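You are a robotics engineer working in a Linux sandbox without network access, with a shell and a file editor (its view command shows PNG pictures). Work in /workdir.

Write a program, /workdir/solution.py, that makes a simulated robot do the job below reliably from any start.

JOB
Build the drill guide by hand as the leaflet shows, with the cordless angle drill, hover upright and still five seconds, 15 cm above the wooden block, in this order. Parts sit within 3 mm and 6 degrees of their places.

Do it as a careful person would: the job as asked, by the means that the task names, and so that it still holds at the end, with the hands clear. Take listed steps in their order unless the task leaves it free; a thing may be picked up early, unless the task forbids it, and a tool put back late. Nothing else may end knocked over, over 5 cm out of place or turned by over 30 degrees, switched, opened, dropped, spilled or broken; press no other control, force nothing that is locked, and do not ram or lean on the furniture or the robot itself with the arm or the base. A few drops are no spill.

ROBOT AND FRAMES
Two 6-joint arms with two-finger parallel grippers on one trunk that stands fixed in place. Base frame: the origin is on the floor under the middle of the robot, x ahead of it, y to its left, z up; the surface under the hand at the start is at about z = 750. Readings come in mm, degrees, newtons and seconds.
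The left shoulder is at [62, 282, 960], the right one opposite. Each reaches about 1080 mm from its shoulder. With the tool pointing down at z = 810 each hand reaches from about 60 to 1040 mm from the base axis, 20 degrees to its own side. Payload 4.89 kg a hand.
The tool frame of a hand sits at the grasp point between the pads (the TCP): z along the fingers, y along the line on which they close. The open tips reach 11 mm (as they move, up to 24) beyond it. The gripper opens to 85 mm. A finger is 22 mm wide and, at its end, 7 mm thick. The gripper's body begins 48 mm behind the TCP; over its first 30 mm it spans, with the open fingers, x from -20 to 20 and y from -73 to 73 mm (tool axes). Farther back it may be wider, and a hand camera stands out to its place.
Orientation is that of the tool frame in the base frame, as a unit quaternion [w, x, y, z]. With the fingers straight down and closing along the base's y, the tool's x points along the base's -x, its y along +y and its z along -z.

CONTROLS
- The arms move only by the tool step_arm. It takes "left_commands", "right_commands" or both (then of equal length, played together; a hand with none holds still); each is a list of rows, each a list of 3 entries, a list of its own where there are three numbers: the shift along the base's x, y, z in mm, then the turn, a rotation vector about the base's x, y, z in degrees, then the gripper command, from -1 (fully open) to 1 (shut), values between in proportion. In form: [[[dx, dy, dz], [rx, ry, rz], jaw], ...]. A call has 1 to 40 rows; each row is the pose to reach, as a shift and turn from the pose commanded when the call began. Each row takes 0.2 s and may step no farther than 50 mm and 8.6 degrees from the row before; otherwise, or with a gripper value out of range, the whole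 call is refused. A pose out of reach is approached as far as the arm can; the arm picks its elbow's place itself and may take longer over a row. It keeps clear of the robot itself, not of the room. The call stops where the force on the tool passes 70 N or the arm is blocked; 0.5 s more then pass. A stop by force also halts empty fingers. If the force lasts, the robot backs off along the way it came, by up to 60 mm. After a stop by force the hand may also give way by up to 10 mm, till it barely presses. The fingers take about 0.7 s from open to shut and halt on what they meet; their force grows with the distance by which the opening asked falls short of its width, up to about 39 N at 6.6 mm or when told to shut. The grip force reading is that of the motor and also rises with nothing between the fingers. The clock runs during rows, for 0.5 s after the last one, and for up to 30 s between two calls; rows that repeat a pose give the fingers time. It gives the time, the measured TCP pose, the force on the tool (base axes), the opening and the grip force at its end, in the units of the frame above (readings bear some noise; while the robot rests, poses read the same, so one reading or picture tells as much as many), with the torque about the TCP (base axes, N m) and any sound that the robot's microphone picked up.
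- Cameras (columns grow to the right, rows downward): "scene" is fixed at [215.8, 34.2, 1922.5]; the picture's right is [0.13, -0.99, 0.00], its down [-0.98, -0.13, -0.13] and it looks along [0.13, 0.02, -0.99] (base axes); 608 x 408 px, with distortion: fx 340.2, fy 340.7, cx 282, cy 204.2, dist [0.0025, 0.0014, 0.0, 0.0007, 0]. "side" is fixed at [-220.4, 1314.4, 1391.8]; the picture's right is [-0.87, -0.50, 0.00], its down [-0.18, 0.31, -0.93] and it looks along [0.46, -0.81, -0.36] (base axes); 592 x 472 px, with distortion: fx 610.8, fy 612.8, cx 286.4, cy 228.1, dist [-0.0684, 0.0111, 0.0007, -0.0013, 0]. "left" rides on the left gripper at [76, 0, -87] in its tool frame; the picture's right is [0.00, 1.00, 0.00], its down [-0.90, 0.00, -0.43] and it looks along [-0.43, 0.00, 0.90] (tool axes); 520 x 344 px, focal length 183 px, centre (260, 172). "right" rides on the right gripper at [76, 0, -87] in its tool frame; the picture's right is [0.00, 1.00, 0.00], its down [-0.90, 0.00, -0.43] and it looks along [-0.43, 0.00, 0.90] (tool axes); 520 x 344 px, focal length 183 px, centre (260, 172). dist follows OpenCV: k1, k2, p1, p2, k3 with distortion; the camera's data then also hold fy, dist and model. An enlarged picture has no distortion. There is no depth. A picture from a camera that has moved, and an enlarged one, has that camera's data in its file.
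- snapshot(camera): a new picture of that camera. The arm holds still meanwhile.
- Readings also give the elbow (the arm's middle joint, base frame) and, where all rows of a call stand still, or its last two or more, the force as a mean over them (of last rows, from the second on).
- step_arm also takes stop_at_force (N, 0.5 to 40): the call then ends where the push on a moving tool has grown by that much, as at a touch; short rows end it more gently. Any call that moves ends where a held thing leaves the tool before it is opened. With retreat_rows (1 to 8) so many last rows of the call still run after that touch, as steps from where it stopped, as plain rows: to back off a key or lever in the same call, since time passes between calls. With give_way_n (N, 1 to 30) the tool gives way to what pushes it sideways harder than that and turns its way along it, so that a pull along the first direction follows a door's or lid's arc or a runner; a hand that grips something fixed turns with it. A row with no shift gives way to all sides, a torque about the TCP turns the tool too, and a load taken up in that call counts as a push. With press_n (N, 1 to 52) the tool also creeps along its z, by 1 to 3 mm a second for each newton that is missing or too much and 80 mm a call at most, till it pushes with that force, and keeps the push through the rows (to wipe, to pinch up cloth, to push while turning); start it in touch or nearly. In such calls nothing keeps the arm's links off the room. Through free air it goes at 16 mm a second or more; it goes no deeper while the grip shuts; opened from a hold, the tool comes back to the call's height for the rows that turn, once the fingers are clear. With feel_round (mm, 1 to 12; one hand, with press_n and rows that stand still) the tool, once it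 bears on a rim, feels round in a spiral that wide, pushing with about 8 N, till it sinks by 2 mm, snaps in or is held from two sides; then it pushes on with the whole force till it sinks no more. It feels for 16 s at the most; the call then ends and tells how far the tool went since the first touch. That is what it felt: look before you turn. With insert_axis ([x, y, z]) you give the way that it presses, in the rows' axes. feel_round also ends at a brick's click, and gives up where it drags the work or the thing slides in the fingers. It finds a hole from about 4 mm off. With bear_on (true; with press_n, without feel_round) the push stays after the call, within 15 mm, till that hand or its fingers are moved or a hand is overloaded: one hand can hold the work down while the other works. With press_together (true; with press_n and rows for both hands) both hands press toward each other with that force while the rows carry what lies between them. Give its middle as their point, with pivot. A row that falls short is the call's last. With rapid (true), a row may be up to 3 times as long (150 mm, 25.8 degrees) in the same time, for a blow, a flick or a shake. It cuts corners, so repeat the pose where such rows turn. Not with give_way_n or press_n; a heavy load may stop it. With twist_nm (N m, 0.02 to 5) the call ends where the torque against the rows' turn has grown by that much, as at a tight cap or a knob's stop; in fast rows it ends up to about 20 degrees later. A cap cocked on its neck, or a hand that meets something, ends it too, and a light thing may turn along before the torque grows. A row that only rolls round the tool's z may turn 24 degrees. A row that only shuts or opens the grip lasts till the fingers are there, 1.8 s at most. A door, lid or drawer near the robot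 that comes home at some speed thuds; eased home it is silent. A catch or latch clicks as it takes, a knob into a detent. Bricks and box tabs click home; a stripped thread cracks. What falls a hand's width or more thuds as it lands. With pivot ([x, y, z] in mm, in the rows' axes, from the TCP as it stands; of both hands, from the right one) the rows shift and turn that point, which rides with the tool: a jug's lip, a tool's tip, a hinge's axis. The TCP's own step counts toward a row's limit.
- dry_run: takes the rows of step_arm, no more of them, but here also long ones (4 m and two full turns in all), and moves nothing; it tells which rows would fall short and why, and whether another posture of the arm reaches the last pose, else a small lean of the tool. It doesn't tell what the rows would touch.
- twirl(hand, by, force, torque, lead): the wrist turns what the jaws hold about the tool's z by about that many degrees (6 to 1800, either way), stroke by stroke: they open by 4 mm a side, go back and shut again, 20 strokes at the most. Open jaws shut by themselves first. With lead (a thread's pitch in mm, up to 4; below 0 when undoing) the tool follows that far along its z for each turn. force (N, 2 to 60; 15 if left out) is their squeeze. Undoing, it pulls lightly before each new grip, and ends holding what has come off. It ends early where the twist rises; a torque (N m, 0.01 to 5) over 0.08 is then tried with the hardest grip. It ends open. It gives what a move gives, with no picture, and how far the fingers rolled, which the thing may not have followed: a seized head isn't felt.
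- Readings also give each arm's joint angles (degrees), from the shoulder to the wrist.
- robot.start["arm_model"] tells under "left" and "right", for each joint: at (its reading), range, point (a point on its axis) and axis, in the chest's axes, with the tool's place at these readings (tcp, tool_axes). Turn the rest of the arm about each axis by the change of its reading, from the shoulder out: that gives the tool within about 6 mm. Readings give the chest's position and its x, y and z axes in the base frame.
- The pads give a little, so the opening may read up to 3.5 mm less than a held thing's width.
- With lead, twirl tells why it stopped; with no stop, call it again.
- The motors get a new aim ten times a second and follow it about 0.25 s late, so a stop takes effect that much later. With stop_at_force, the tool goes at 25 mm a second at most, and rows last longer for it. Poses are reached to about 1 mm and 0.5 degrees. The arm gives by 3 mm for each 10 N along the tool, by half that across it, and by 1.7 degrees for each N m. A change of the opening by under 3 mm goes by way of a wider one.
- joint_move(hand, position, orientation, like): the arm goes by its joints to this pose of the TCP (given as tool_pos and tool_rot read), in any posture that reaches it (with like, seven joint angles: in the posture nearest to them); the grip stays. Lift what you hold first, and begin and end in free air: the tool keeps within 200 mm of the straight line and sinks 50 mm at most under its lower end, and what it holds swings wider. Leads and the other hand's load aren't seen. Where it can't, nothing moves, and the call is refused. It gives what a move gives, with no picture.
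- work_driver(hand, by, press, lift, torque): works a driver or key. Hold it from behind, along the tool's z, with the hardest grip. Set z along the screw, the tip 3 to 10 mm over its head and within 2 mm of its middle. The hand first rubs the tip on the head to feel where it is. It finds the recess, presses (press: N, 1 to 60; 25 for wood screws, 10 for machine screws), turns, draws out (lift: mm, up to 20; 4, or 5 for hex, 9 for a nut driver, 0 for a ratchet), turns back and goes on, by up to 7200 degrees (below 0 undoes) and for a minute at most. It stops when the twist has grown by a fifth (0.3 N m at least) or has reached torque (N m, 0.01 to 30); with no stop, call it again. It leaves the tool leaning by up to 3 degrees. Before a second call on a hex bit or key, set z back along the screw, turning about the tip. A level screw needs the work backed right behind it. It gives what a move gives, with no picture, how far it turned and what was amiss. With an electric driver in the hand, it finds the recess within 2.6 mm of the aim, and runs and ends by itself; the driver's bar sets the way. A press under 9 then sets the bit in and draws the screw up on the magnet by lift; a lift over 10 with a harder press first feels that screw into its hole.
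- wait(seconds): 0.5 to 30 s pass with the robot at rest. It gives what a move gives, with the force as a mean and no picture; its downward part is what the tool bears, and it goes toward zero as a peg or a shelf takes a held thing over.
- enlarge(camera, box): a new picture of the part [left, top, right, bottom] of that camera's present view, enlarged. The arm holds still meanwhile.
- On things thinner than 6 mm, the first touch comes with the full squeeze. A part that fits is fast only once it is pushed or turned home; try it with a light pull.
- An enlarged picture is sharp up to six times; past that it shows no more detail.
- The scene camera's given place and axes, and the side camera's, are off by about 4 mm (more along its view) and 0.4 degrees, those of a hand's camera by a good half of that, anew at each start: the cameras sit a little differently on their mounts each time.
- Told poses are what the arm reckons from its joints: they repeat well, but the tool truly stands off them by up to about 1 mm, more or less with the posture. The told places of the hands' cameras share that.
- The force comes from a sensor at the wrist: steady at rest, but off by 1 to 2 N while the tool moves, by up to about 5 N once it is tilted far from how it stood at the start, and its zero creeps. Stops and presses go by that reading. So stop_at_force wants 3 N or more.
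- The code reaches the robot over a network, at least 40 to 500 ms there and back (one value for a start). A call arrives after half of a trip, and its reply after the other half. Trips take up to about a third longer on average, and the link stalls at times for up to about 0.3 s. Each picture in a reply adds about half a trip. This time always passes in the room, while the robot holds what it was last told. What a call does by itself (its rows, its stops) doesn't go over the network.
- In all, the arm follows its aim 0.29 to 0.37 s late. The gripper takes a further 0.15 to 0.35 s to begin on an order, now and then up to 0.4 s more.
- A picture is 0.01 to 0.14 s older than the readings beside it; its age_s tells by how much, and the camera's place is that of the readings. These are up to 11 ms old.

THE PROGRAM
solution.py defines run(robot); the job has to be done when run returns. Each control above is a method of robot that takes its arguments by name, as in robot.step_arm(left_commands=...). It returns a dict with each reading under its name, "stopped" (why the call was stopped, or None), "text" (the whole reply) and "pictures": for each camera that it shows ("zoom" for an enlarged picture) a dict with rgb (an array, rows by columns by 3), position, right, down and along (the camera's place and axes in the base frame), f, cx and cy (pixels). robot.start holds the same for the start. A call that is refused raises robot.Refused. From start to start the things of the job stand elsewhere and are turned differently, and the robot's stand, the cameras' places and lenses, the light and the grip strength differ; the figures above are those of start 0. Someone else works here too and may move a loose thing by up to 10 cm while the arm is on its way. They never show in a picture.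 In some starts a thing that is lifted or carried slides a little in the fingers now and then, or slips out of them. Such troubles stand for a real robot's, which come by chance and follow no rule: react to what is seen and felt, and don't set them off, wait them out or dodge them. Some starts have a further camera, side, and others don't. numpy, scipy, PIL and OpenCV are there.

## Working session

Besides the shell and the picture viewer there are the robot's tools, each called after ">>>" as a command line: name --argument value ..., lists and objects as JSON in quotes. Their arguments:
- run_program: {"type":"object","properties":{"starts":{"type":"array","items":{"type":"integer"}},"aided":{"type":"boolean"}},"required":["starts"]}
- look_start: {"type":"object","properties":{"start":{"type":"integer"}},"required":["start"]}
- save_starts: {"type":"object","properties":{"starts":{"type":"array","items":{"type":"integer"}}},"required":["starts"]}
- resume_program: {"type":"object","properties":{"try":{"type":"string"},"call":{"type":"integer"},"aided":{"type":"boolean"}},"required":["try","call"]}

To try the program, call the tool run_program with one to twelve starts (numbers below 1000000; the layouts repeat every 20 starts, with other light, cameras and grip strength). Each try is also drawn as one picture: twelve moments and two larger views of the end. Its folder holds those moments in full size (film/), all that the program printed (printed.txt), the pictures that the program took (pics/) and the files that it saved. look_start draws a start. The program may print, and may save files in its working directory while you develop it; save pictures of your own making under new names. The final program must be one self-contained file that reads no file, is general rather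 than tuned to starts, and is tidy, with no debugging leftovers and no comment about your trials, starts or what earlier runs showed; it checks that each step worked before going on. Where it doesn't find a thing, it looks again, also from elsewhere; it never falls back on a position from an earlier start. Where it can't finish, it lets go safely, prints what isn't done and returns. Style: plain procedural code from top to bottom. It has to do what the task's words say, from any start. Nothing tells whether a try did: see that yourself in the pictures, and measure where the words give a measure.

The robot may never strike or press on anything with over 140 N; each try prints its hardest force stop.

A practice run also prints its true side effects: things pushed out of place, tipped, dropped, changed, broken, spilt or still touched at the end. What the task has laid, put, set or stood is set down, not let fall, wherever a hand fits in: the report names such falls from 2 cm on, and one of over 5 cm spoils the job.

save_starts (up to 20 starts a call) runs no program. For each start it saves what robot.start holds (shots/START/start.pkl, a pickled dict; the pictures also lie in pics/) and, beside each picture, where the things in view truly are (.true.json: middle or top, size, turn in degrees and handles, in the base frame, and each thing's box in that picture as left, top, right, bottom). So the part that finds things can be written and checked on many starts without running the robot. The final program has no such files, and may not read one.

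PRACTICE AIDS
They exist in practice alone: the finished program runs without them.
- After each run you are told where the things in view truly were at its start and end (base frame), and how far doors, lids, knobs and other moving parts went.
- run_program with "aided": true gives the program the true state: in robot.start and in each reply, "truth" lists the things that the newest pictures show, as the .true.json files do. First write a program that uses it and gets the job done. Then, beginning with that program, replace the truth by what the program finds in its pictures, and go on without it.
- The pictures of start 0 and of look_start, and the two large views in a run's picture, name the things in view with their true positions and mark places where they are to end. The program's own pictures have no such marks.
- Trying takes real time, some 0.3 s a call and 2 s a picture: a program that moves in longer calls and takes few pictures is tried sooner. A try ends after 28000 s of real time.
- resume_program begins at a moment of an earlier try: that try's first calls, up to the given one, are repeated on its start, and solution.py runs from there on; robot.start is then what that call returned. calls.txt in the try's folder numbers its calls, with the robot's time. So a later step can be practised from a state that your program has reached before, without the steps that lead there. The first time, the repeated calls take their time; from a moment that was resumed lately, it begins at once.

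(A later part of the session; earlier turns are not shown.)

```bash
cd /workdir && ls && wc -l src/*.py && cat src/j_job.py
```

```text
base0.py
build.sh
data.py
dev.py
ed.py
exp.py
good_014.py
grid.py
hook_loose.py
hov.py
kin.py
kk.sh
lg.sh
moves.py
pics
runs
shots
show.py
solution.py
src
src_014
start0
t1.py
t10.py
t11.py
t12.py
t13.py
t14.py
t15.py
t16.py
t17.py
t18.py
t19.py
t2.py
t20.py
t21.py
t22.py
t23.py
t24.py
t25.py
t26.py
t27.py
t28.py
t29.py
t3.py
t30.py
t31.py
t32.py
t33.py
t34.py
t35.py
t36.py
t37.py
t38.py
t39.py
t4.py
t40.py
t41.py
t42.py
t43.py
t44.py
t45.py
t46.py
t5.py
t6.py
t7.py
t8.py
t9.py
tile.py
truth.py
v
    84 src/a_head.py
    51 src/b_arm.py
   139 src/c_io.py
   219 src/d_shape.py
   102 src/e_fit.py
   216 src/f_plan.py
   301 src/g_find.py
   243 src/h_grip.py
   264 src/i_measure.py
   307 src/j_job.py
    43 src/z_dev.py
  1969 total
# ---------------------------------------------------------------- the steps of the job

def back_off(job, hand):
    move_straight(job, hand, job["aim"][hand] @ pose_of(-STAND_OFF * UP), 14)


def take(job, plan):
    """Grip a measured thing and lift it clear."""
    thing, hand = plan["thing"], plan["hand"]
    require("tool" in plan, "no hand can get at the " + thing["kind"])
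    tool, wide = thing["pose"] @ plan["tool"], plan["width"] + 2 * plan["gap"]
    say(job, "take", thing["kind"], hand, "z", tool[:3, 2], "in part", plan["tool"][:3, 2], "w", plan["width"], "gap", plan["gap"], "cost", round(plan["cost"], 2), "to", plan["goal"].get("slot", brief(plan["goal"]["pose"])))  #DEV
    set_fingers(job, hand, wide)
    require(travel(job, hand, tool @ pose_of(-STAND_OFF * UP)), "there is no clear way to the " + thing["kind"])
    require(still_there(job, hand, thing), "the %s has been moved" % thing["kind"])
    if move_straight(job, hand, tool, 8, stop_at_force=6):
        back_off(job, hand)
        raise RuntimeError("the fingers met something on the way to the " + thing["kind"])
    width = set_fingers(job, hand, *np.arange(wide - 4, plan["width"] - 9, -4), 0)
    say(job, "   width", width, job["now"][hand + "_gripper_force"], job["now"][hand + "_force"])  #DEV
    if abs(width + 1.5 - plan["width"]) > (7 if thing["kind"] == "drill" else 4):
        set_fingers(job, hand, max(wide, width + 2 * RELEASE_GAP))
        back_off(job, hand)
        raise RuntimeError("the fingers missed the " + thing["kind"])
    grip = np.linalg.inv(tool_pose(job, hand)) @ thing["pose"]
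    thing.update({"grip": grip, "first grip": grip, "width": width, "measured by": None})
    job["held"] = thing
    if holds(job, "drill") and job["drill's place"] is None:
        job["drill's place"] = thing["pose"]
    measure_held(job, hand)
    move_straight(job, hand, shifted(job["aim"][hand], 45 * UP), 10)
    measure_held(job, hand)


def study(job, things, goal_lists):
    """Choose the one of these things that can best be brought to a goal, measure it, and return the plan."""
    for _ in range(4):
        plan = choose_plan(job, things, goal_lists)
        thing, hand = plan["thing"], plan["hand"]
        things, job["at work"] = [thing], (thing["kind"], hand)
        use_hand(job, hand)
        if thing.get("measured by") == hand:
            break
        measure_loose(job, hand, thing)
    return plan


def let_go(job, hand):
    thing, job["held"] = job["held"], None
    thing["pose"] = tool_pose(job, hand) @ thing["grip"]
    gap = 16 if thing["kind"] == "drill" else RELEASE_GAP
    set_fingers(job, hand, thing["width"] - 2, thing["width"] + 4, thing["width"] + 1.5 + 2 * gap)
    back_off(job, hand)


def tool_for(job, hand, goal, near=None):
    """The tool pose that has the held thing at the goal, or at a turn of it that is as good."""
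    thing = job["held"]
    tools = np.array([goal @ spin @ np.linalg.inv(thing["grip"]) for spin in spins_of(thing["kind"])])
    if near is not None:
        return min(tools, key=lambda tool: gap_between(tool, near)[1])
    for leeway in (0, 2, 5, 10):
        cost = cost_of_arriving(job, hand, thing, pose_of(leeway * UP) @ tools, thing["width"])
        if np.isfinite(cost.min()):
            return tools[np.argmin(cost + joint_travel(job, hand, tools) / 200)]
    raise RuntimeError("the %s can't be brought to its place in this grip" % thing["kind"])


def lower_to_touch(job, hand, tool, force, beyond):
    """Go down to this pose and beyond, till the held thing bears on something. Returns how far above it that is."""
    before = job["now"][hand + "_force"][2]
    stopped = move_straight(job, hand, shifted(tool, -beyond * UP), 4, stop_at_force=force)
    say(job, "   down: miss", tool_pose(job, hand)[:3, 3] - tool[:3, 3], job["now"][hand + "_force"], "before", before)  #DEV
    check_hold(job)
    borne = job["now"][hand + "_force"][2] - before
    require(stopped or borne > 2.5, "nothing was felt under the " + job["held"]["kind"])
    return tool_pose(job, hand)[2, 3] - tool[2, 3]


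def set_down(job, hand, tool):
    """Set the held thing down where this tool pose has it, and let go once it bears there."""
    thing = job["held"]
    goal = tool @ thing["grip"]
    for _ in range(3):
        require(travel(job, hand, shifted(tool, 45 * UP)), "there is no clear way to set the %s down" % thing["kind"])
        measure_held(job, hand)
        before, tool = tool, goal @ np.linalg.inv(thing["grip"])
        if gap_between(tool, before)[1] < (4 if holds(job, "drill") else 15):
            break
    if not move_straight(job, hand, shifted(tool, 12 * UP), 6, stop_at_force=7):
        lower_to_touch(job, hand, tool, 12 if holds(job, "drill") else 4, 12)
    let_go(job, hand)


def push_home(job, hand, tool, depth):
    """Lower the held part into its seat, feeling for the hole if it meets the rim. Returns whether it went in."""
    thing = job["held"]
    end = shifted(tool, short_of_seat(thing, thing["grip"]) * UP)
    move_straight(job, hand, shifted(tool, (depth + 6) * UP), 8)
    if lower_to_touch(job, hand, end, 7, 4) > 3:
        play_poses(job, hand, [job["aim"][hand]] * 3, press_n=10, feel_round=4, insert_axis=[0, 0, -1])
        check_hold(job)
        say(job, "   felt round:", tool_pose(job, hand)[:3, 3] - end[:3, 3])  #DEV
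    return tool_pose(job, hand)[2, 3] - end[2, 3] < (4 if thing["kind"] == "bar" else 9)


def insert(job, hand, thing, slot):
    kind, tool = thing["kind"], None
    depth = 24.0 if kind == "bar" else SHAPES[kind]["seat"]
    for _ in range(4):
        measure_seat(job, hand, kind)
        seat = seat_pose(job, kind, slot)
        tool = tool_for(job, hand, shifted(seat, short_of_seat(thing, thing["grip"]) * UP), tool)
        require(travel(job, hand, shifted(tool, (depth + 22) * UP)), "the %s didn't get to the guide" % kind)
        measure_held(job, hand)
        tool = tool_for(job, hand, seat, tool)
        if push_home(job, hand, tool, depth):
            break
        move_straight(job, hand, shifted(job["aim"][hand], (tool[2, 3] + depth + 25 - job["aim"][hand][2, 3]) * UP), 6)
        measure_held(job, hand)
    else:
        raise RuntimeError("the %s doesn't go in" % kind)
    let_go(job, hand)
    thing.update(pose=seat, slot=slot)
    job.update(failed=[], hovered=False)
    job["tag"] = "after " + kind  #DEV
    if not sits_in_place(job, thing, [look(job, hand, corners(solids_of(thing), 8))]):
        inspect_guide(job)


def open_slots(job, kind):
    return [slot for slot in SLOTS[kind] if slot not in [thing["slot"] for thing in fitted_parts(job, kind)]]


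def carry_out(job, plan):
    take(job, plan)
    hand, thing, goal = plan["hand"], plan["thing"], plan["goal"]
    if "slot" in goal:
        insert(job, hand, thing, goal["slot"])
    else:
        set_down(job, hand, tool_for(job, hand, goal["pose"]))
        thing["pose"] = goal["pose"]


def set_aside(job, thing):
    goal_lists = [places_aside(job, thing)] if thing["kind"] == "drill" else stopovers(job, thing["kind"])
    carry_out(job, study(job, [thing], goal_lists))


def shove(job, hand, thing):
    """Push a part that can't be gripped a little way with the fingertips, and see where that leaves it."""
    start, end = choose_shove(job, hand, thing)
    say(job, "shove", thing["kind"], brief(thing["pose"]), (end - start)[:3, 3], start[:3, 2])  #DEV
    set_fingers(job, hand, 0)
    require(travel(job, hand, start @ pose_of(-STAND_OFF * UP)), "there is no clear way to the " + thing["kind"])
    if not move_straight(job, hand, start, 8, stop_at_force=6):
        move_straight(job, hand, end, 4, stop_at_force=5)
        move_straight(job, hand, start, 8, stop_at_force=6)
    back_off(job, hand)
    set_fingers(job, hand, FULL_OPENING)
    survey(job)


def fit_part(job, kind):
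    """Fit a loose part; those that lie go first. Where no grip allows that, move it, or what is in the way."""
    loose = [thing for thing in job["things"] if thing["kind"] == kind and "slot" not in thing]
    require(loose, "no loose %s was found" % kind)
    loose = [thing for thing in loose if lean_of(thing["pose"]) > 45] or loose
    seats = [{"pose": seat_pose(job, kind, slot), "cost": 0.0, "slot": slot} for slot in open_slots(job, kind)]
    goal_lists, measured = [seats, *stopovers(job, kind)], any(thing.get("measured by") for thing in loose)
    obstacle = obstacle_to(job, loose, goal_lists)
    if obstacle is not None:
        set_aside(job, obstacle)
        return
    plan = study(job, loose, goal_lists)
    if "tool" in plan:
        carry_out(job, plan)
    elif measured:
        shove(job, plan["hand"], plan["thing"])


def put_back(job, hand):
    """Set the held thing down where it was taken from; the drill, where it stood at first."""
    thing, home = job["held"], job["drill's place"]
    pose = nearest_stand(job, hand, home) if thing["kind"] == "drill" else thing["pose"]
    say(job, "put back", brief(pose))  #DEV
    set_down(job, hand, pose @ np.linalg.inv(thing["grip"]))
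    thing["pose"] = pose
    if thing["kind"] == "drill":
        require(still_there(job, hand, thing), "the drill isn't seen where it was set down")
        require(np.allclose(pose, home), "the drill couldn't be stood in its place in this grip")
        job["drill's place"] = None


def hangs_at(job, hand, goal, leeway):
    """Whether the held drill is seen at the goal's height, near its place, and upright."""
    measure_held(job, hand)
    pose = tool_pose(job, hand) @ job["held"]["grip"]
    say(job, "hover", leeway, brief(pose), job["now"][hand + "_force"], opening(job, hand))  #DEV
    misses = np.array([abs(pose[2, 3] - goal[2, 3]), gap_between(pose, goal)[0], lean_of(pose)])
    return (misses < leeway * np.array([2.5, 10, 2.5])).all()


def hover_drill(job):
    """Hold the drill upright and still over the middle of the block, then put it back."""
    drill, middle = the(job, "drill"), carry(the(job, "block")["pose"], BLOCK_BODY[0][0][:3, 3])
    goals = [{"pose": flat_pose(*middle[:2], job["sheet"] + BLOCK_HEIGHT + HOVER_HEIGHT, yaw_of(drill["pose"]) + yaw),
              "cost": abs(yaw) / 100} for yaw in sorted(range(-90, 91, 15), key=abs)]
    plan = study(job, [drill], [goals])
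    take(job, plan)
    hand, goal = plan["hand"], plan["goal"]["pose"]
    for _ in range(7):
        require(not has_slipped(drill), "the drill has slipped, and needs a new grip")
        require(travel(job, hand, goal @ np.linalg.inv(drill["grip"])), "the drill didn't get over the block")
        if hangs_at(job, hand, goal, 1):
            note(job, job["robot"].wait(seconds=HOVER_TIME + 2))
            if hangs_at(job, hand, goal, 1.3):
                job["hovered"] = True
                break
    put_back(job, hand)
    require(job["hovered"], "the drill didn't stay still in the hand")


def return_drill(job):
    """Bring the drill back from where it was set aside."""
    plan = study(job, [the(job, "drill")], [[{"pose": job["drill's place"], "cost": 0.0}]])
    take(job, plan)
    put_back(job, plan["hand"])


def carry_on(job):
    """Look at how things stand, and do what is left of the job."""
    if len(job["levels"]) < len(HANDS):
        find_large_things(job, overview(job))
    for hand in HANDS:
        if hand not in job["levels"]:
            use_hand(job, hand)
            job["tag"] = "cal"  #DEV
            calibrate(job, hand)
    survey(job)
    show_truth(job, ("post", "guide bar", "bushing", "block", "angle drill"))  #DEV
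    for kind in SLOTS:
        for _ in range(5 + 3 * len(SLOTS[kind])):
            if open_slots(job, kind):
                fit_part(job, kind)
        require(not open_slots(job, kind), "the %s can't be got into a grip that fits it" % kind)
    inspect_guide(job)
    if not job["hovered"] or job["drill's place"] is not None:
        hover_drill(job)


def free_hand(job):
    """Rise clear, and put back what is still between the fingers; with no way there, set it down straight below."""
    hand = job["hand"]

    def is_laden():
        return job["held"] is not None and opening(job, hand) >= 3

    if job["aim"][hand][2, 3] < job["sheet"] + 200:
        if is_laden():
            move_straight(job, hand, shifted(job["aim"][hand], 50 * UP), 10, stop_at_force=25)
        else:
            back_off(job, hand)
    for _ in range(3):
        if is_laden():
            job["held"]["width"] = opening(job, hand)
            succeeds(job, put_back, hand)
    if is_laden():
        height = job["aim"][hand][2, 3] - job["sheet"]
        move_straight(job, hand, shifted(job["aim"][hand], -height * UP), 5, stop_at_force=6)
        let_go(job, hand)
    job["held"] = None
    set_fingers(job, hand, FULL_OPENING)


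def succeeds(job, step, *arguments):
    """Do a step, and say what went wrong if it fails."""
    try:
        step(job, *arguments)
    except (RuntimeError, job["robot"].Refused) as trouble:
        print("Trouble:", trouble)
        say(job, "TROUBLE", trouble)  #DEV
        return False
    return True


def run(robot):
    job = new_job(robot)
    try:  #DEV
        work(job)  #DEV
    finally:  #DEV
        save_log(job)  #DEV
def work(job):  #DEV
    for _ in range(ATTEMPTS):
        if len(job["failed"]) >= PATIENCE or succeeds(job, carry_on):
            break
        job["failed"].append(job["at work"])
        succeeds(job, free_hand)
    if job["drill's place"] is not None and not succeeds(job, return_drill):
        succeeds(job, free_hand)
    for hand in HANDS:
        succeeds(job, park, hand)
    left = ["fit the " + kind for kind in SLOTS for _ in open_slots(job, kind)]
    left += ["see the %s in its place" % thing["kind"] for thing in fitted_parts(job) if thing.get("doubted")]
    left += [] if job["hovered"] else ["hover the drill"]
    left += [] if job["drill's place"] is None else ["put the drill back"]
    print("Not done: " + ", ".join(left) if left else "The guide is built, and the drill has hovered over the block.")
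```

```bash
cd /workdir && cat src/h_grip.py
```

```text
# ---------------------------------------------------------------- choosing a grip

def grip_pose(tip_place, axes, width):
    return pose_of(np.asarray(tip_place) - fingertip(width) * axes[:, 2], axes)


def turned_part_grips(shape, lying, aboves, pasts):
    """Grips on the thick part: tool pose in the part's frame, width held, gap a side before closing, cost.

    The pads come down to a height above the shoulder, and reach a distance past the axis.
    """
    grips, width, along = [], shape["width"], np.linspace(shape["seat"], shape["head"], 25)
    spins = [flat_pose(0, 0, 0, spin) for spin in range(0, 360, 180 if lying else 15)]
    pitches = range(0, 91, 15) if lying else (0, 15, 30, 45, 65)
    for sense, pitch, above, past in itertools.product((-1, 1), pitches, aboves, pasts):
        sine, cosine = np.sin(np.radians(pitch)), np.cos(np.radians(pitch))
        tip = (sense * (11 * cosine - past), 0, shape["seat"] + above + 11 * sine)
        tool = grip_pose(tip, turn((0, 180 + sense * pitch, 0)), width)
        on_pad = carry(np.linalg.inv(tool), along[:, None] * UP)
        held = np.ptp(along) * np.mean((np.abs(on_pad[:, 0]) < 11) & (on_pad[:, 2] < fingertip(width)))
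        cost = pitch / 30 + 0.3 * max(10 - held, 0) + 0.8 * (above < 0) + 0.15 * (max(pasts) - past)
        if held > 4:
            grips += [(spin @ tool, width, gap, cost + extra) for spin in spins for gap, extra in ((8, 0), (4, 1))]
    return grips


def bar_grips():
    grips = []
    for along, spin, pitch, roll, depth in itertools.product((0, -19, 19, -38, 38), (0, 180), (0, -20, 20),
                                                             (0, -8, 8), (12, 9.5, 7, 5)):
        axes = turn((roll, 0, 0)) @ turn((0, 0, spin)) @ turn((0, 180 + pitch, 0))
        tool = grip_pose((along, 0, 7 - depth), axes, 36)
        cost = abs(along) / 25 + abs(pitch) / 15 + abs(roll) / 6 + (12 - depth) ** 2 / 14
        grips += [(tool, 36.0, gap, cost + extra) for gap, extra in ((7, 0), (3, 1))]
    return grips


def end_to_end_grips(shape):
    """Grips on a lying part that close along its axis."""
    grips = []
    for spin, pitch, past in itertools.product((-90, 90), range(-45, 46, 15), (2, 3.5, 5, 6.5, 8)):
        leaning = turn((0, 90 - shape["lies at"], 0)) @ turn((0, 0, pitch))
        tip = shape["length"] / 2 * UP + leaning @ (past, pitch / 9, 0)
        tool = grip_pose(tip, leaning @ turn((0, 90, 0)) @ turn((0, 0, spin)), shape["length"])
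        grips.append((tool, shape["length"], 5, 4 + abs(pitch) / 30 + (8 - past) / 3))
    return grips


def drill_grips():
    """Grips round the handle, well below the trigger: from behind or from either side."""
    grips = []
    for (spin, width), dip, flip in itertools.product(((0, 37.0), (90, 50.0), (-90, 50.0)), (0, 10, 20, 30), (0, 180)):
        axes = turn((0, 0, spin)) @ turn((0, 90 + dip, 0)) @ turn((0, 0, flip))
        tool = grip_pose(HANDLE[:3, 3] + 123 * UP + 19 * axes[:, 2], axes, width)
        grips.append((tool, width, 16, 0.5 * (spin != 0) + dip / 60))
    return grips


def grips_for(thing, goal):
    """A part that is to stand must be gripped from its head's side; one that is to lie may be gripped any way."""
    if thing["kind"] in ("drill", "bar"):
        return drill_grips() if thing["kind"] == "drill" else bar_grips()
    shape, lying = SHAPES[thing["kind"]], is_lying(thing["pose"])
    reaches = ((2.5, -3), (6, 7.5, 9)) if lying else ((1,), (9, 5.5)) if is_lying(goal) else ((2.5,), (11, 8, 5.5))
    grips = turned_part_grips(shape, lying, *reaches)
    if is_lying(goal):
        over = pose_of((shape["seat"] + shape["head"]) * UP, turn((180, 0, 0)))
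        grips += [(over @ tool, *rest) for tool, *rest in grips] + (end_to_end_grips(shape) if lying else [])
    return grips


def spins_of(kind):
    """The turns about its own axis that leave a thing as good as the same."""
    return [flat_pose(0, 0, 0, spin) for spin in range(0, 360, {"drill": 360, "bar": 180}.get(kind, 15))]


def cost_of_arriving(job, hand, thing, tools, width):
    """The cost of letting go at each of these tool poses, come to from above and left along the fingers."""
    solids, cost = others(job, thing), np.zeros(len(tools))
    for share, back, up, gap in ((1, 0, 0, RELEASE_GAP), (0.3, STAND_OFF, 0, RELEASE_GAP), (0.3, 0, 50, 0)):
        free = np.isfinite(cost)
        poses = pose_of(up * UP) @ tools[free] @ pose_of(-back * UP)
        cost[free] += share * crowding(job, hand, poses, solids, width + 2 * gap)
    return cost


def short_of_seat(thing, grip):
    """How far above its seat a part must be let go, if the pads reach below its shoulder."""
    shape = SHAPES[thing["kind"]]
    if "seat" not in shape:
        return 0.0
    pads = carry(np.linalg.inv(grip), corners(hand_solids(shape["width"])[0]))
    return max(shape["seat"] + 1.2 - pads[:, 2].min(), 0.0)


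def cost_of_taking(job, hand, thing, tools, width, gap):
    """The cost of coming to each of these tool poses along the fingers, closing them there, and lifting."""
    rest = others(job, thing)
    in_the_way = others(job) if thing["kind"] == "drill" else rest
    cost = np.zeros(len(tools))
    for share, back, up, is_open in ((1, 0, 0, True), (0.2, STAND_OFF / 3, 0, True), (0.3, STAND_OFF, 0, True),
                                     (0.2, 0, 0, False), (0.3, 0, 40, False)):
        free = np.isfinite(cost)
        poses = pose_of(up * UP) @ tools[free] @ pose_of(-back * UP)
        cost[free] += share * crowding(job, hand, poses, in_the_way if is_open else rest, width + 2 * gap * is_open)
    return cost


def choose_grip(job, hand, thing, goals):
    """The best plan by which this hand can take the thing and bring it to one of the goals.

    A goal has a pose, a cost and, if it is a seat in the guide, a slot.
    """
    tools, widths, gaps, cost = (np.array(column) for column in zip(*grips_for(thing, goals[0]["pose"])))
    for width, gap in set(zip(widths, gaps)):
        group = (widths == width) & (gaps == gap)
        cost[group] += cost_of_taking(job, hand, thing, thing["pose"] @ tools[group], width, gap)
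        if thing["kind"] == "drill" and job["drill's place"] is not None:
            cost[group] += cost_of_arriving(job, hand, thing, job["drill's place"] @ tools[group], width + gap)
    ends = np.array([goal["pose"] @ spin for goal in goals for spin in spins_of(thing["kind"])])
    best, good_enough, tried = {"cost": np.inf}, np.inf, set()
    for i in np.argsort(cost):
        if cost[i] >= good_enough:
            break
        apart_from_spin = tuple(np.round([*tools[i, 2], np.hypot(*tools[i, :2, 3])], 2))
        if apart_from_spin in tried:
            continue
        tried.add(apart_from_spin)
        short = short_of_seat(thing, np.linalg.inv(tools[i])) if "slot" in goals[0] else 0.0
        arrival = cost_of_arriving(job, hand, thing, pose_of(short * UP) @ ends @ tools[i], widths[i])
        rest = arrival.reshape(len(goals), -1).min(1) + [goal["cost"] for goal in goals]
        if cost[i] + rest.min() < best["cost"]:
            best = {"thing": thing, "hand": hand, "goal": goals[rest.argmin()], "tool": tools[i], "width": widths[i],
                    "gap": gaps[i], "cost": cost[i] + rest.min()}
            good_enough = cost[i] + 0.3 * arrival.min()
    return best


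def places_on_sheet(job):
    places = GROUND[::8, ::8].reshape(-1, 3) + job["sheet"] * UP
    return places[inside_sheet(job, places) > 90]


def stopovers(job, kind):
    """Goals on the open sheet for a part that can't be fitted in one grip: standing, or lying with room at its head."""
    if "profile" not in SHAPES[kind]:
        return []
    solids, places, standing, lying = others(job) + job["fence"], places_on_sheet(job), [], []
    room = np.minimum(distance_to(solids, places), distance_to(solids, places + 240 * UP) / 2)
    for _ in range(3):
        upright, _, *level = stances(SHAPES[kind], places[room.argmax()])
        standing, lying = standing + [upright], lying + level[::4]
        room = np.minimum(room, np.linalg.norm(places - places[room.argmax()], axis=1) / 2)
    lying.sort(key=lambda pose: 60 * pose[:2, 2] @ unit(pose[:2, 3])
               - min(distance_to(solids, carry(pose, 200 * UP) + 200 * UP), 150))
    return [[{"pose": pose, "cost": cost} for pose in poses]
            for poses, cost in ((standing, 5.0), (lying[:6], 12.0), (lying[6:], 25.0))]


def places_aside(job, drill):
    """Goals at which the drill can stand for a while, far from the loose parts and the guide."""
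    busy = np.array([thing["pose"][:3, 3] for thing in job["things"] if thing["kind"] not in ("drill", "board")])
    solids, foot, goals = others(job, drill) + job["fence"], skin([BATTERY], 15), []
    for place, yaw in itertools.product(places_on_sheet(job), (0, -35, 35)):
        pose = flat_pose(*place, yaw_of(drill["pose"]) + yaw)
        if gap_between(pose, drill["pose"])[0] > 150 and distance_to(solids, carry(pose, foot)).min() > 15:
            goals.append({"pose": pose, "cost": 2000 / np.linalg.norm(busy - place, axis=1).min() + abs(yaw) / 100})
    require(goals, "there is no room to set the drill aside")
    return sorted(goals, key=lambda goal: goal["cost"])[:300]


def nearest_stand(job, hand, home):
    """Where the held drill can be stood in its present grip: at home, or else as near to that as can be."""
    drill, foot = job["held"], skin([BATTERY], 15)
    poses = np.array([flat_pose(*place, yaw_of(home) + yaw)
                      for place in [home[:3, 3], *places_on_sheet(job)[::3]] for yaw in range(-75, 76, 15)])
    poses = np.array([home, *poses[distance_to(others(job) + job["fence"], carry(poses, foot)).min(1) > 10]])
    poses = poses[np.argsort([np.dot(gap_between(pose, home), (1, 3)) for pose in poses])]
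    for batch in np.split(poses, range(1, len(poses), 20)):
        tools = batch @ np.linalg.inv(drill["grip"])
        cost = cost_of_arriving(job, hand, drill, tools, drill["width"] + 20)
        for i in np.argsort(cost)[:2]:
            if np.isfinite(cost[i]) and find_route(job, hand, shifted(tools[i], 45 * UP), 40.0) is not None:
                return batch[i]
    return home


def choose_plan(job, things, goal_lists):
    """Which of these things to take, how, and where to. With no way to do it, only a thing and a hand near it."""
    best, lowest = {"thing": things[0], "hand": "left" if things[0]["pose"][1, 3] > 0 else "right"}, np.inf
    for goals, thing, hand in itertools.product(goal_lists, things, (job["hand"], other_hand(job["hand"]))):
        extra = ((hand != job["hand"]) + 0.7 * (thing.get("measured by") != hand)
                 + 0.8 * job["failed"].count((thing["kind"], hand)))
        if extra + goals[0]["cost"] < lowest:
            plan = choose_grip(dict(job, alone=True), hand, thing, goals)
            say(job, "   option", thing["kind"], thing["pose"][:3, 3], hand, extra, round(plan["cost"], 2))  #DEV
            if plan["cost"] + extra < lowest:
                best, lowest = plan, plan["cost"] + extra
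    return best


def obstacle_to(job, things, goal_lists):
    """The loose part or the drill that must go before one of these things can be gripped, or None."""
    home = job["drill's place"]
    drill_at_home = home is None or gap_between(the(job, "drill")["pose"], home)[0] < 100
    near = [(gap_between(thing["pose"], things[0]["pose"])[0], thing) for thing in job["things"]
            if "profile" in SHAPES[thing["kind"]] or thing["kind"] == "drill" and drill_at_home]
    near = [thing for distance, thing in sorted(near, key=lambda pair: pair[0])
            if distance < 300 and "slot" not in thing and not among(thing, things)]
    if len(job["failed"]) > 3 and among(the(job, "drill"), near):
        return the(job, "drill")
    for count in range(len(near) + 1):
        rest = [thing for thing in job["things"] if not among(thing, near[:count])]
        if "tool" in choose_plan(dict(job, things=rest), things, goal_lists):
            return near[count - 1] if count else None
    return None


def choose_shove(job, hand, thing):
    """Where shut fingertips begin and end a short push that moves a thing toward open room."""
    body, rest = skin(solids_of(thing), 6), others(job, thing)
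    middle = np.r_[body[:, :2].mean(0), body[:, 2].min() + 4]
    headings = yaw_of(the(job, "block")["pose"]) + np.arange(0, 360, 15)
    strokes, cost = [], []
    for way in (turn((0, 0, heading))[:, 0] for heading in headings):
        rear = middle + ((body - middle) @ way).min() * way
        if distance_to(rest, body + 20 * way + 3 * UP).min() < -2:
            continue
        room = min(distance_to(rest, middle + 45 * way + 20 * UP), 60)
        for spin, pitch, aside in itertools.product(headings[::2], (0, -25, 25), (0, -12, 12)):
            tip = rear + aside * np.cross(UP, way) + abs(pitch) / 5 * UP
            tool = grip_pose(tip, turn((0, 0, spin)) @ turn((0, 180 + pitch, 0)), 0)
            strokes.append([shifted(tool, ahead * way) for ahead in (-19, -4, 11)])
            cost.append(abs(pitch) / 25 + abs(aside) / 12 + 2 * abs(tool[:3, 0] @ way) - room / 10)
    require(strokes, "the %s is hemmed in" % thing["kind"])
    strokes = np.array(strokes)
    for poses, solids in ((strokes[:, 0] @ pose_of(-STAND_OFF * UP), others(job)), (strokes[:, 0], others(job)),
                          (strokes[:, 1], rest), (strokes[:, 2], rest)):
        cost = cost + 0.3 * crowding(job, hand, poses, solids, 0)
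    require(np.isfinite(cost.min()), "no hand can get at the " + thing["kind"])
    return strokes[cost.argmin(), ::2]
```

```bash
cd /workdir && cat src/a_head.py src/b_arm.py src/c_io.py
```

```text
"""Build the drill guide, then hover the angle drill over the wooden block.

Lengths are in mm, angles in degrees, forces in newtons. A pose is a 4 x 4 matrix in the base frame.
"""
import itertools

import cv2
import numpy as np
from scipy import ndimage
from scipy.optimize import least_squares
from scipy.spatial.transform import Rotation, Slerp

HANDS = ("right", "left")
SIDE = {"right": 1.0, "left": -1.0}
# The parts in the leaflet's order. Their slots count hole pitches from the middle of the guide.
SLOTS = {"post": (2, -2), "bar": (0,), "black bushing": (0,), "gold bushing": (1, -1)}
HOVER_HEIGHT = 150.0
HOVER_TIME = 5.0
ATTEMPTS = 25
PATIENCE = 10  # failed attempts in a row with no part fitted
UP = np.array([0.0, 0.0, 1.0])
DOWNWARD = np.diag([-1.0, 1.0, -1.0])  # the tool's axes with the fingers straight down
FULL_OPENING = 85.0
STAND_OFF = 55.0  # how far back along the fingers an approach begins
RELEASE_GAP = 5.0  # how far each finger opens to let go


def require(condition, complaint):
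    if not condition:
        raise RuntimeError(complaint)


# ---------------------------------------------------------------- poses

def unit(v):
    v = np.asarray(v, float)
    return v / np.maximum(np.linalg.norm(v, axis=-1, keepdims=True), 1e-9)


def turn(vector):
    return Rotation.from_rotvec(np.asarray(vector, float), degrees=True).as_matrix()


def turn_vector(matrix):
    return Rotation.from_matrix(matrix).as_rotvec(degrees=True)


def pose_of(place=(0, 0, 0), axes=None):
    pose = np.eye(4)
    pose[:3, 3] = place
    if axes is not None:
        pose[:3, :3] = axes
    return pose


def flat_pose(x, y, z, yaw):
    return pose_of((x, y, z), turn((0, 0, yaw)))


def yaw_of(pose):
    return np.degrees(np.arctan2(pose[1, 0], pose[0, 0]))


def lean_of(pose):
    return np.degrees(np.arccos(np.clip(pose[2, 2], -1, 1)))


def shifted(pose, shift):
    return pose_of(shift) @ pose


def carry(pose, points):
    """Points of a body's own frame in the base frame, for one pose or a stack of them."""
    points = np.asarray(points, float)
    if points.ndim == 1:
        return pose[..., :3, :3] @ points + pose[..., :3, 3]
    return points @ np.swapaxes(pose[..., :3, :3], -1, -2) + pose[..., None, :3, 3]


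def gap_between(a, b):
    """Distance and angle between two poses."""
    return np.linalg.norm(a[:3, 3] - b[:3, 3]), np.linalg.norm(turn_vector(a[:3, :3] @ b[:3, :3].T))


# ---------------------------------------------------------------- the arm's geometry

def read_arm(start, hand):
    """Link lengths and joint ranges from the arm model that comes with the start."""
    model = start["arm_model"][hand]
    point, axis = np.array(model["point"]), np.array(model["axis"])

    def across(a, b, along):
        return np.linalg.norm(np.cross(a - b, along))

    return {"foot": point[0] + np.array(start["chest position"]), "side": SIDE[hand],
            "upper": across(point[3], point[1], axis[1]), "fore": across(point[4], point[3], axis[1]),
            "offset": abs((point[5] - point[0]) @ axis[1]), "link": across(point[6], point[5], axis[6]),
            "tool": across(np.array(model["tcp"]), point[5], axis[5]),
            "range": np.delete(np.array(model["range"]), 2, axis=0)}


def solve_arm(arm, poses):
    """Joint angles, the chain of joint places and the degrees of play left, for a stack of tool poses."""
    side, x, z = arm["side"], poses[:, :3, 0], poses[:, :3, 2]
    wrist = poses[:, :3, 3] - arm["tool"] * z - arm["foot"]
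    out = np.maximum(np.hypot(wrist[:, 0], wrist[:, 1]), arm["offset"])
    swing = np.arctan2(wrist[:, 1], wrist[:, 0]) - np.arcsin(side * arm["offset"] / out)
    ahead = np.stack([np.cos(swing), np.sin(swing), 0 * swing], 1)
    left = np.cross(UP, ahead)
    link = unit(np.cross(z, left))
    knuckle = wrist - arm["link"] * link
    far, high = (knuckle * ahead).sum(1), knuckle[:, 2]
    upper, fore = arm["upper"], arm["fore"]
    bend = np.arccos(np.clip((far ** 2 + high ** 2 - upper ** 2 - fore ** 2) / (2 * upper * fore), -1, 1))
    lift = np.arctan2(far, high) - np.arctan2(fore * np.sin(bend), upper + fore * np.cos(bend))
    nod = lift + bend + np.arctan2(link[:, 2], (link * ahead).sum(1))
    sway = np.pi / 2 - side * np.arcsin(np.clip((z * left).sum(1), -1, 1))
    roll = side * np.arctan2((np.cross(x, link) * z).sum(1), -(link * x).sum(1))
    angles = np.degrees(np.stack([side * swing, lift, bend, nod, sway, roll], 1))
    play = np.minimum(angles - arm["range"][:, 0], arm["range"][:, 1] - angles).min(1)
    play = np.min([play, angles[:, 2] - 12, angles[:, 4] - 15, 165 - angles[:, 4], (out - 190) / 5], axis=0)
    elbow = upper * (np.sin(lift)[:, None] * ahead + np.cos(lift)[:, None] * UP)
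    inward = side * arm["offset"] * left
    chain = np.stack([inward, elbow + inward, elbow, knuckle - inward, knuckle, wrist], 1) + arm["foot"]
    return angles, chain, play


def tool_axes(arm, angles):
    """The tool's orientation at these joint angles."""
    side = arm["side"]
    swing, lift, bend, nod, sway, roll = angles
    return (turn((0, 0, side * swing)) @ turn((0, lift + bend - nod, 0)) @ turn((side * (90 - sway), 0, 0))
            @ turn((0, 180, 0)) @ turn((0, 0, side * roll)))


# ---------------------------------------------------------------- moving and taking pictures

CAMERA_MOUNT = pose_of((75.7, 0, -87), turn((0, -25.5, 0)) @ turn((0, 0, 90)))


def note(job, reply):
    job["now"].update({key: value for key, value in reply.items() if key != "pictures"})
    for k in reply:  #DEV
        if "sound" in k or "heard" in k or "micro" in k: say(job, "   SOUND", k, reply[k])  #DEV
    return reply


def tool_pose(job, hand):
    """The tool's pose as read, less the steady offset by which it differs from its camera's told place."""
    w, x, y, z = job["now"][hand + "_tool_rot"]
    place = job["now"][hand + "_tool_pos"] + np.mean(job["offsets"][hand], axis=0)
    return pose_of(place, Rotation.from_quat([x, y, z, w]).as_matrix())


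def opening(job, hand):
    return job["now"][hand + "_grip_width"]


def check_hold(job):
    held = job["held"]
    if held is not None:
        require(abs(opening(job, job["hand"]) - held["width"]) < 5, "the %s slipped out" % held["kind"])


def between(a, b, share):
    return pose_of(a[:3, 3] + share * (b[:3, 3] - a[:3, 3]),
                   turn(share * turn_vector(b[:3, :3] @ a[:3, :3].T)) @ a[:3, :3])


def play_poses(job, hand, poses, widths=None, **options):
    """Lead the tool through poses that are a row apart. Returns why it was stopped, or None.

    Rows count from the commanded pose, which isn't told. job["aim"] follows it, pulled gently toward the readings.
    """
    widths = [job["asked"][hand]] * len(poses) if widths is None else widths
    for first in range(0, len(poses), 40):
        aim, batch = job["aim"][hand], poses[first:first + 40]
        rows = [[(pose[:3, 3] - aim[:3, 3]).tolist(), turn_vector(pose[:3, :3] @ aim[:3, :3].T).tolist(),
                 float(1 - 2 * width / FULL_OPENING)] for pose, width in zip(batch, widths[first:])]
        reply = note(job, job["robot"].step_arm(**{hand + "_commands": rows}, **options))
        reached = tool_pose(job, hand)
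        if reply["stopped"] or gap_between(reached, batch[-1])[0] > 10:
            job["aim"][hand] = reached
            say(job, "   stop:", reply["stopped"], np.round(gap_between(reached, batch[-1]), 1), job["now"][hand + "_force"])  #DEV
            return reply["stopped"] or "fell short"
        job["aim"][hand] = between(batch[-1], reached, 0.3)
    return None


def eased(distance, angle, step):
    """Shares of a move, row by row, with a soft start and end and at most step mm a row."""
    count = int(np.ceil(1.5 * max(distance / step, angle / 7.5))) + 1
    share = np.arange(1, count + 1) / count
    return share ** 2 * (3 - 2 * share)


def straight(start, goal, step=40.0):
    return np.array([between(start, goal, share) for share in eased(*gap_between(start, goal), step)])


def move_straight(job, hand, goal, step=40.0, **options):
    return play_poses(job, hand, straight(job["aim"][hand], goal, step), **options)


def set_fingers(job, hand, *widths):
    """Take the fingers through these openings, and return the opening that they end at."""
    widths = np.clip(widths + widths[-1:] * 3, 0, FULL_OPENING)
    job["asked"][hand] = widths[-1]
    play_poses(job, hand, [job["aim"][hand]] * len(widths), widths)
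    return opening(job, hand)


def camera_pose(picture):
    axes = np.array([picture["right"], picture["down"], picture["along"]]).T
    return pose_of(picture["position"], Rotation.from_matrix(axes).as_matrix())


def project(view, points):
    local = (np.asarray(points) - view["pose"][:3, 3]) @ view["pose"][:3, :3]
    return view["centre"] + view["f"] * local[..., :2] / np.maximum(local[..., 2:], 1.0)


def ray_to_height(view, pixels, height):
    flat = (np.asarray(pixels, float) - view["centre"]) / view["f"]
    rays = np.concatenate([flat, np.ones_like(flat[..., :1])], -1) @ view["pose"][:3, :3].T
    return view["pose"][:3, 3] + rays * (height - view["pose"][2, 3]) / rays[..., 2:]


def look(job, hand, points):
    """A picture from a hand's camera, enlarged so that these points just fit in."""
    lens = dict(job["lens"][hand], pose=tool_pose(job, hand) @ CAMERA_MOUNT @ job["fix"][hand])
    size, pixels = size_of(lens), project(lens, points)
    low, high = np.clip(pixels.min(0), 0, size), np.clip(pixels.max(0), 0, size)
    half = size / 2 * np.clip(((high - low) / size).max(), 1 / 6, 0.9)
    middle = np.clip((low + high) / 2, half, size - half)
    reply = job["robot"].enlarge(camera=hand, box=np.r_[middle - half, middle + half].tolist())
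    job["truth"] = reply.get("truth")  #DEV
    return make_view(job, hand, reply["pictures"]["zoom"])


def own_screens(job, hand, tool):
    """The parts of a hand that stand in its camera's view."""
    fingers, links, _ = hand_solids(opening(job, hand))
    return placed(fingers + links, tool)


def make_view(job, hand, picture):
    told = camera_pose(picture)
    tool = told @ np.linalg.inv(CAMERA_MOUNT)
    job["offsets"][hand].append(tool[:3, 3] - job["now"][hand + "_tool_pos"])
    view = {"rgb": picture["rgb"], "f": picture["f"], "centre": np.array([picture["cx"], picture["cy"]]) - 0.5,
            "hand": hand, "told": told, "pose": told @ job["fix"][hand], "tool": tool,
            "screens": own_screens(job, hand, tool)}
    log_view(job, view)  #DEV
    return view


def size_of(view):
    return np.array(view["rgb"].shape[1::-1], float)


def new_job(robot):
    job = {"robot": robot, "now": {}, "things": [], "held": None, "hand": HANDS[0], "sheet": 762.0, "levels": {},
           "plywood": pose_of((580, 0, 762)), "fence": [], "surveys": 0, "failed": [], "at work": None,
           "hovered": False, "drill's place": None,
           "asked": dict.fromkeys(HANDS, FULL_OPENING), "fix": dict.fromkeys(HANDS, np.eye(4)),
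           "offsets": {hand: [] for hand in HANDS}, "arm": {hand: read_arm(robot.start, hand) for hand in HANDS}}
    job["log"] = []  #DEV
    note(job, robot.start)
    job["lens"] = {hand: make_view(job, hand, robot.start["pictures"][hand]) for hand in HANDS}
    job["aim"] = {hand: tool_pose(job, hand) for hand in HANDS}
    return job
```

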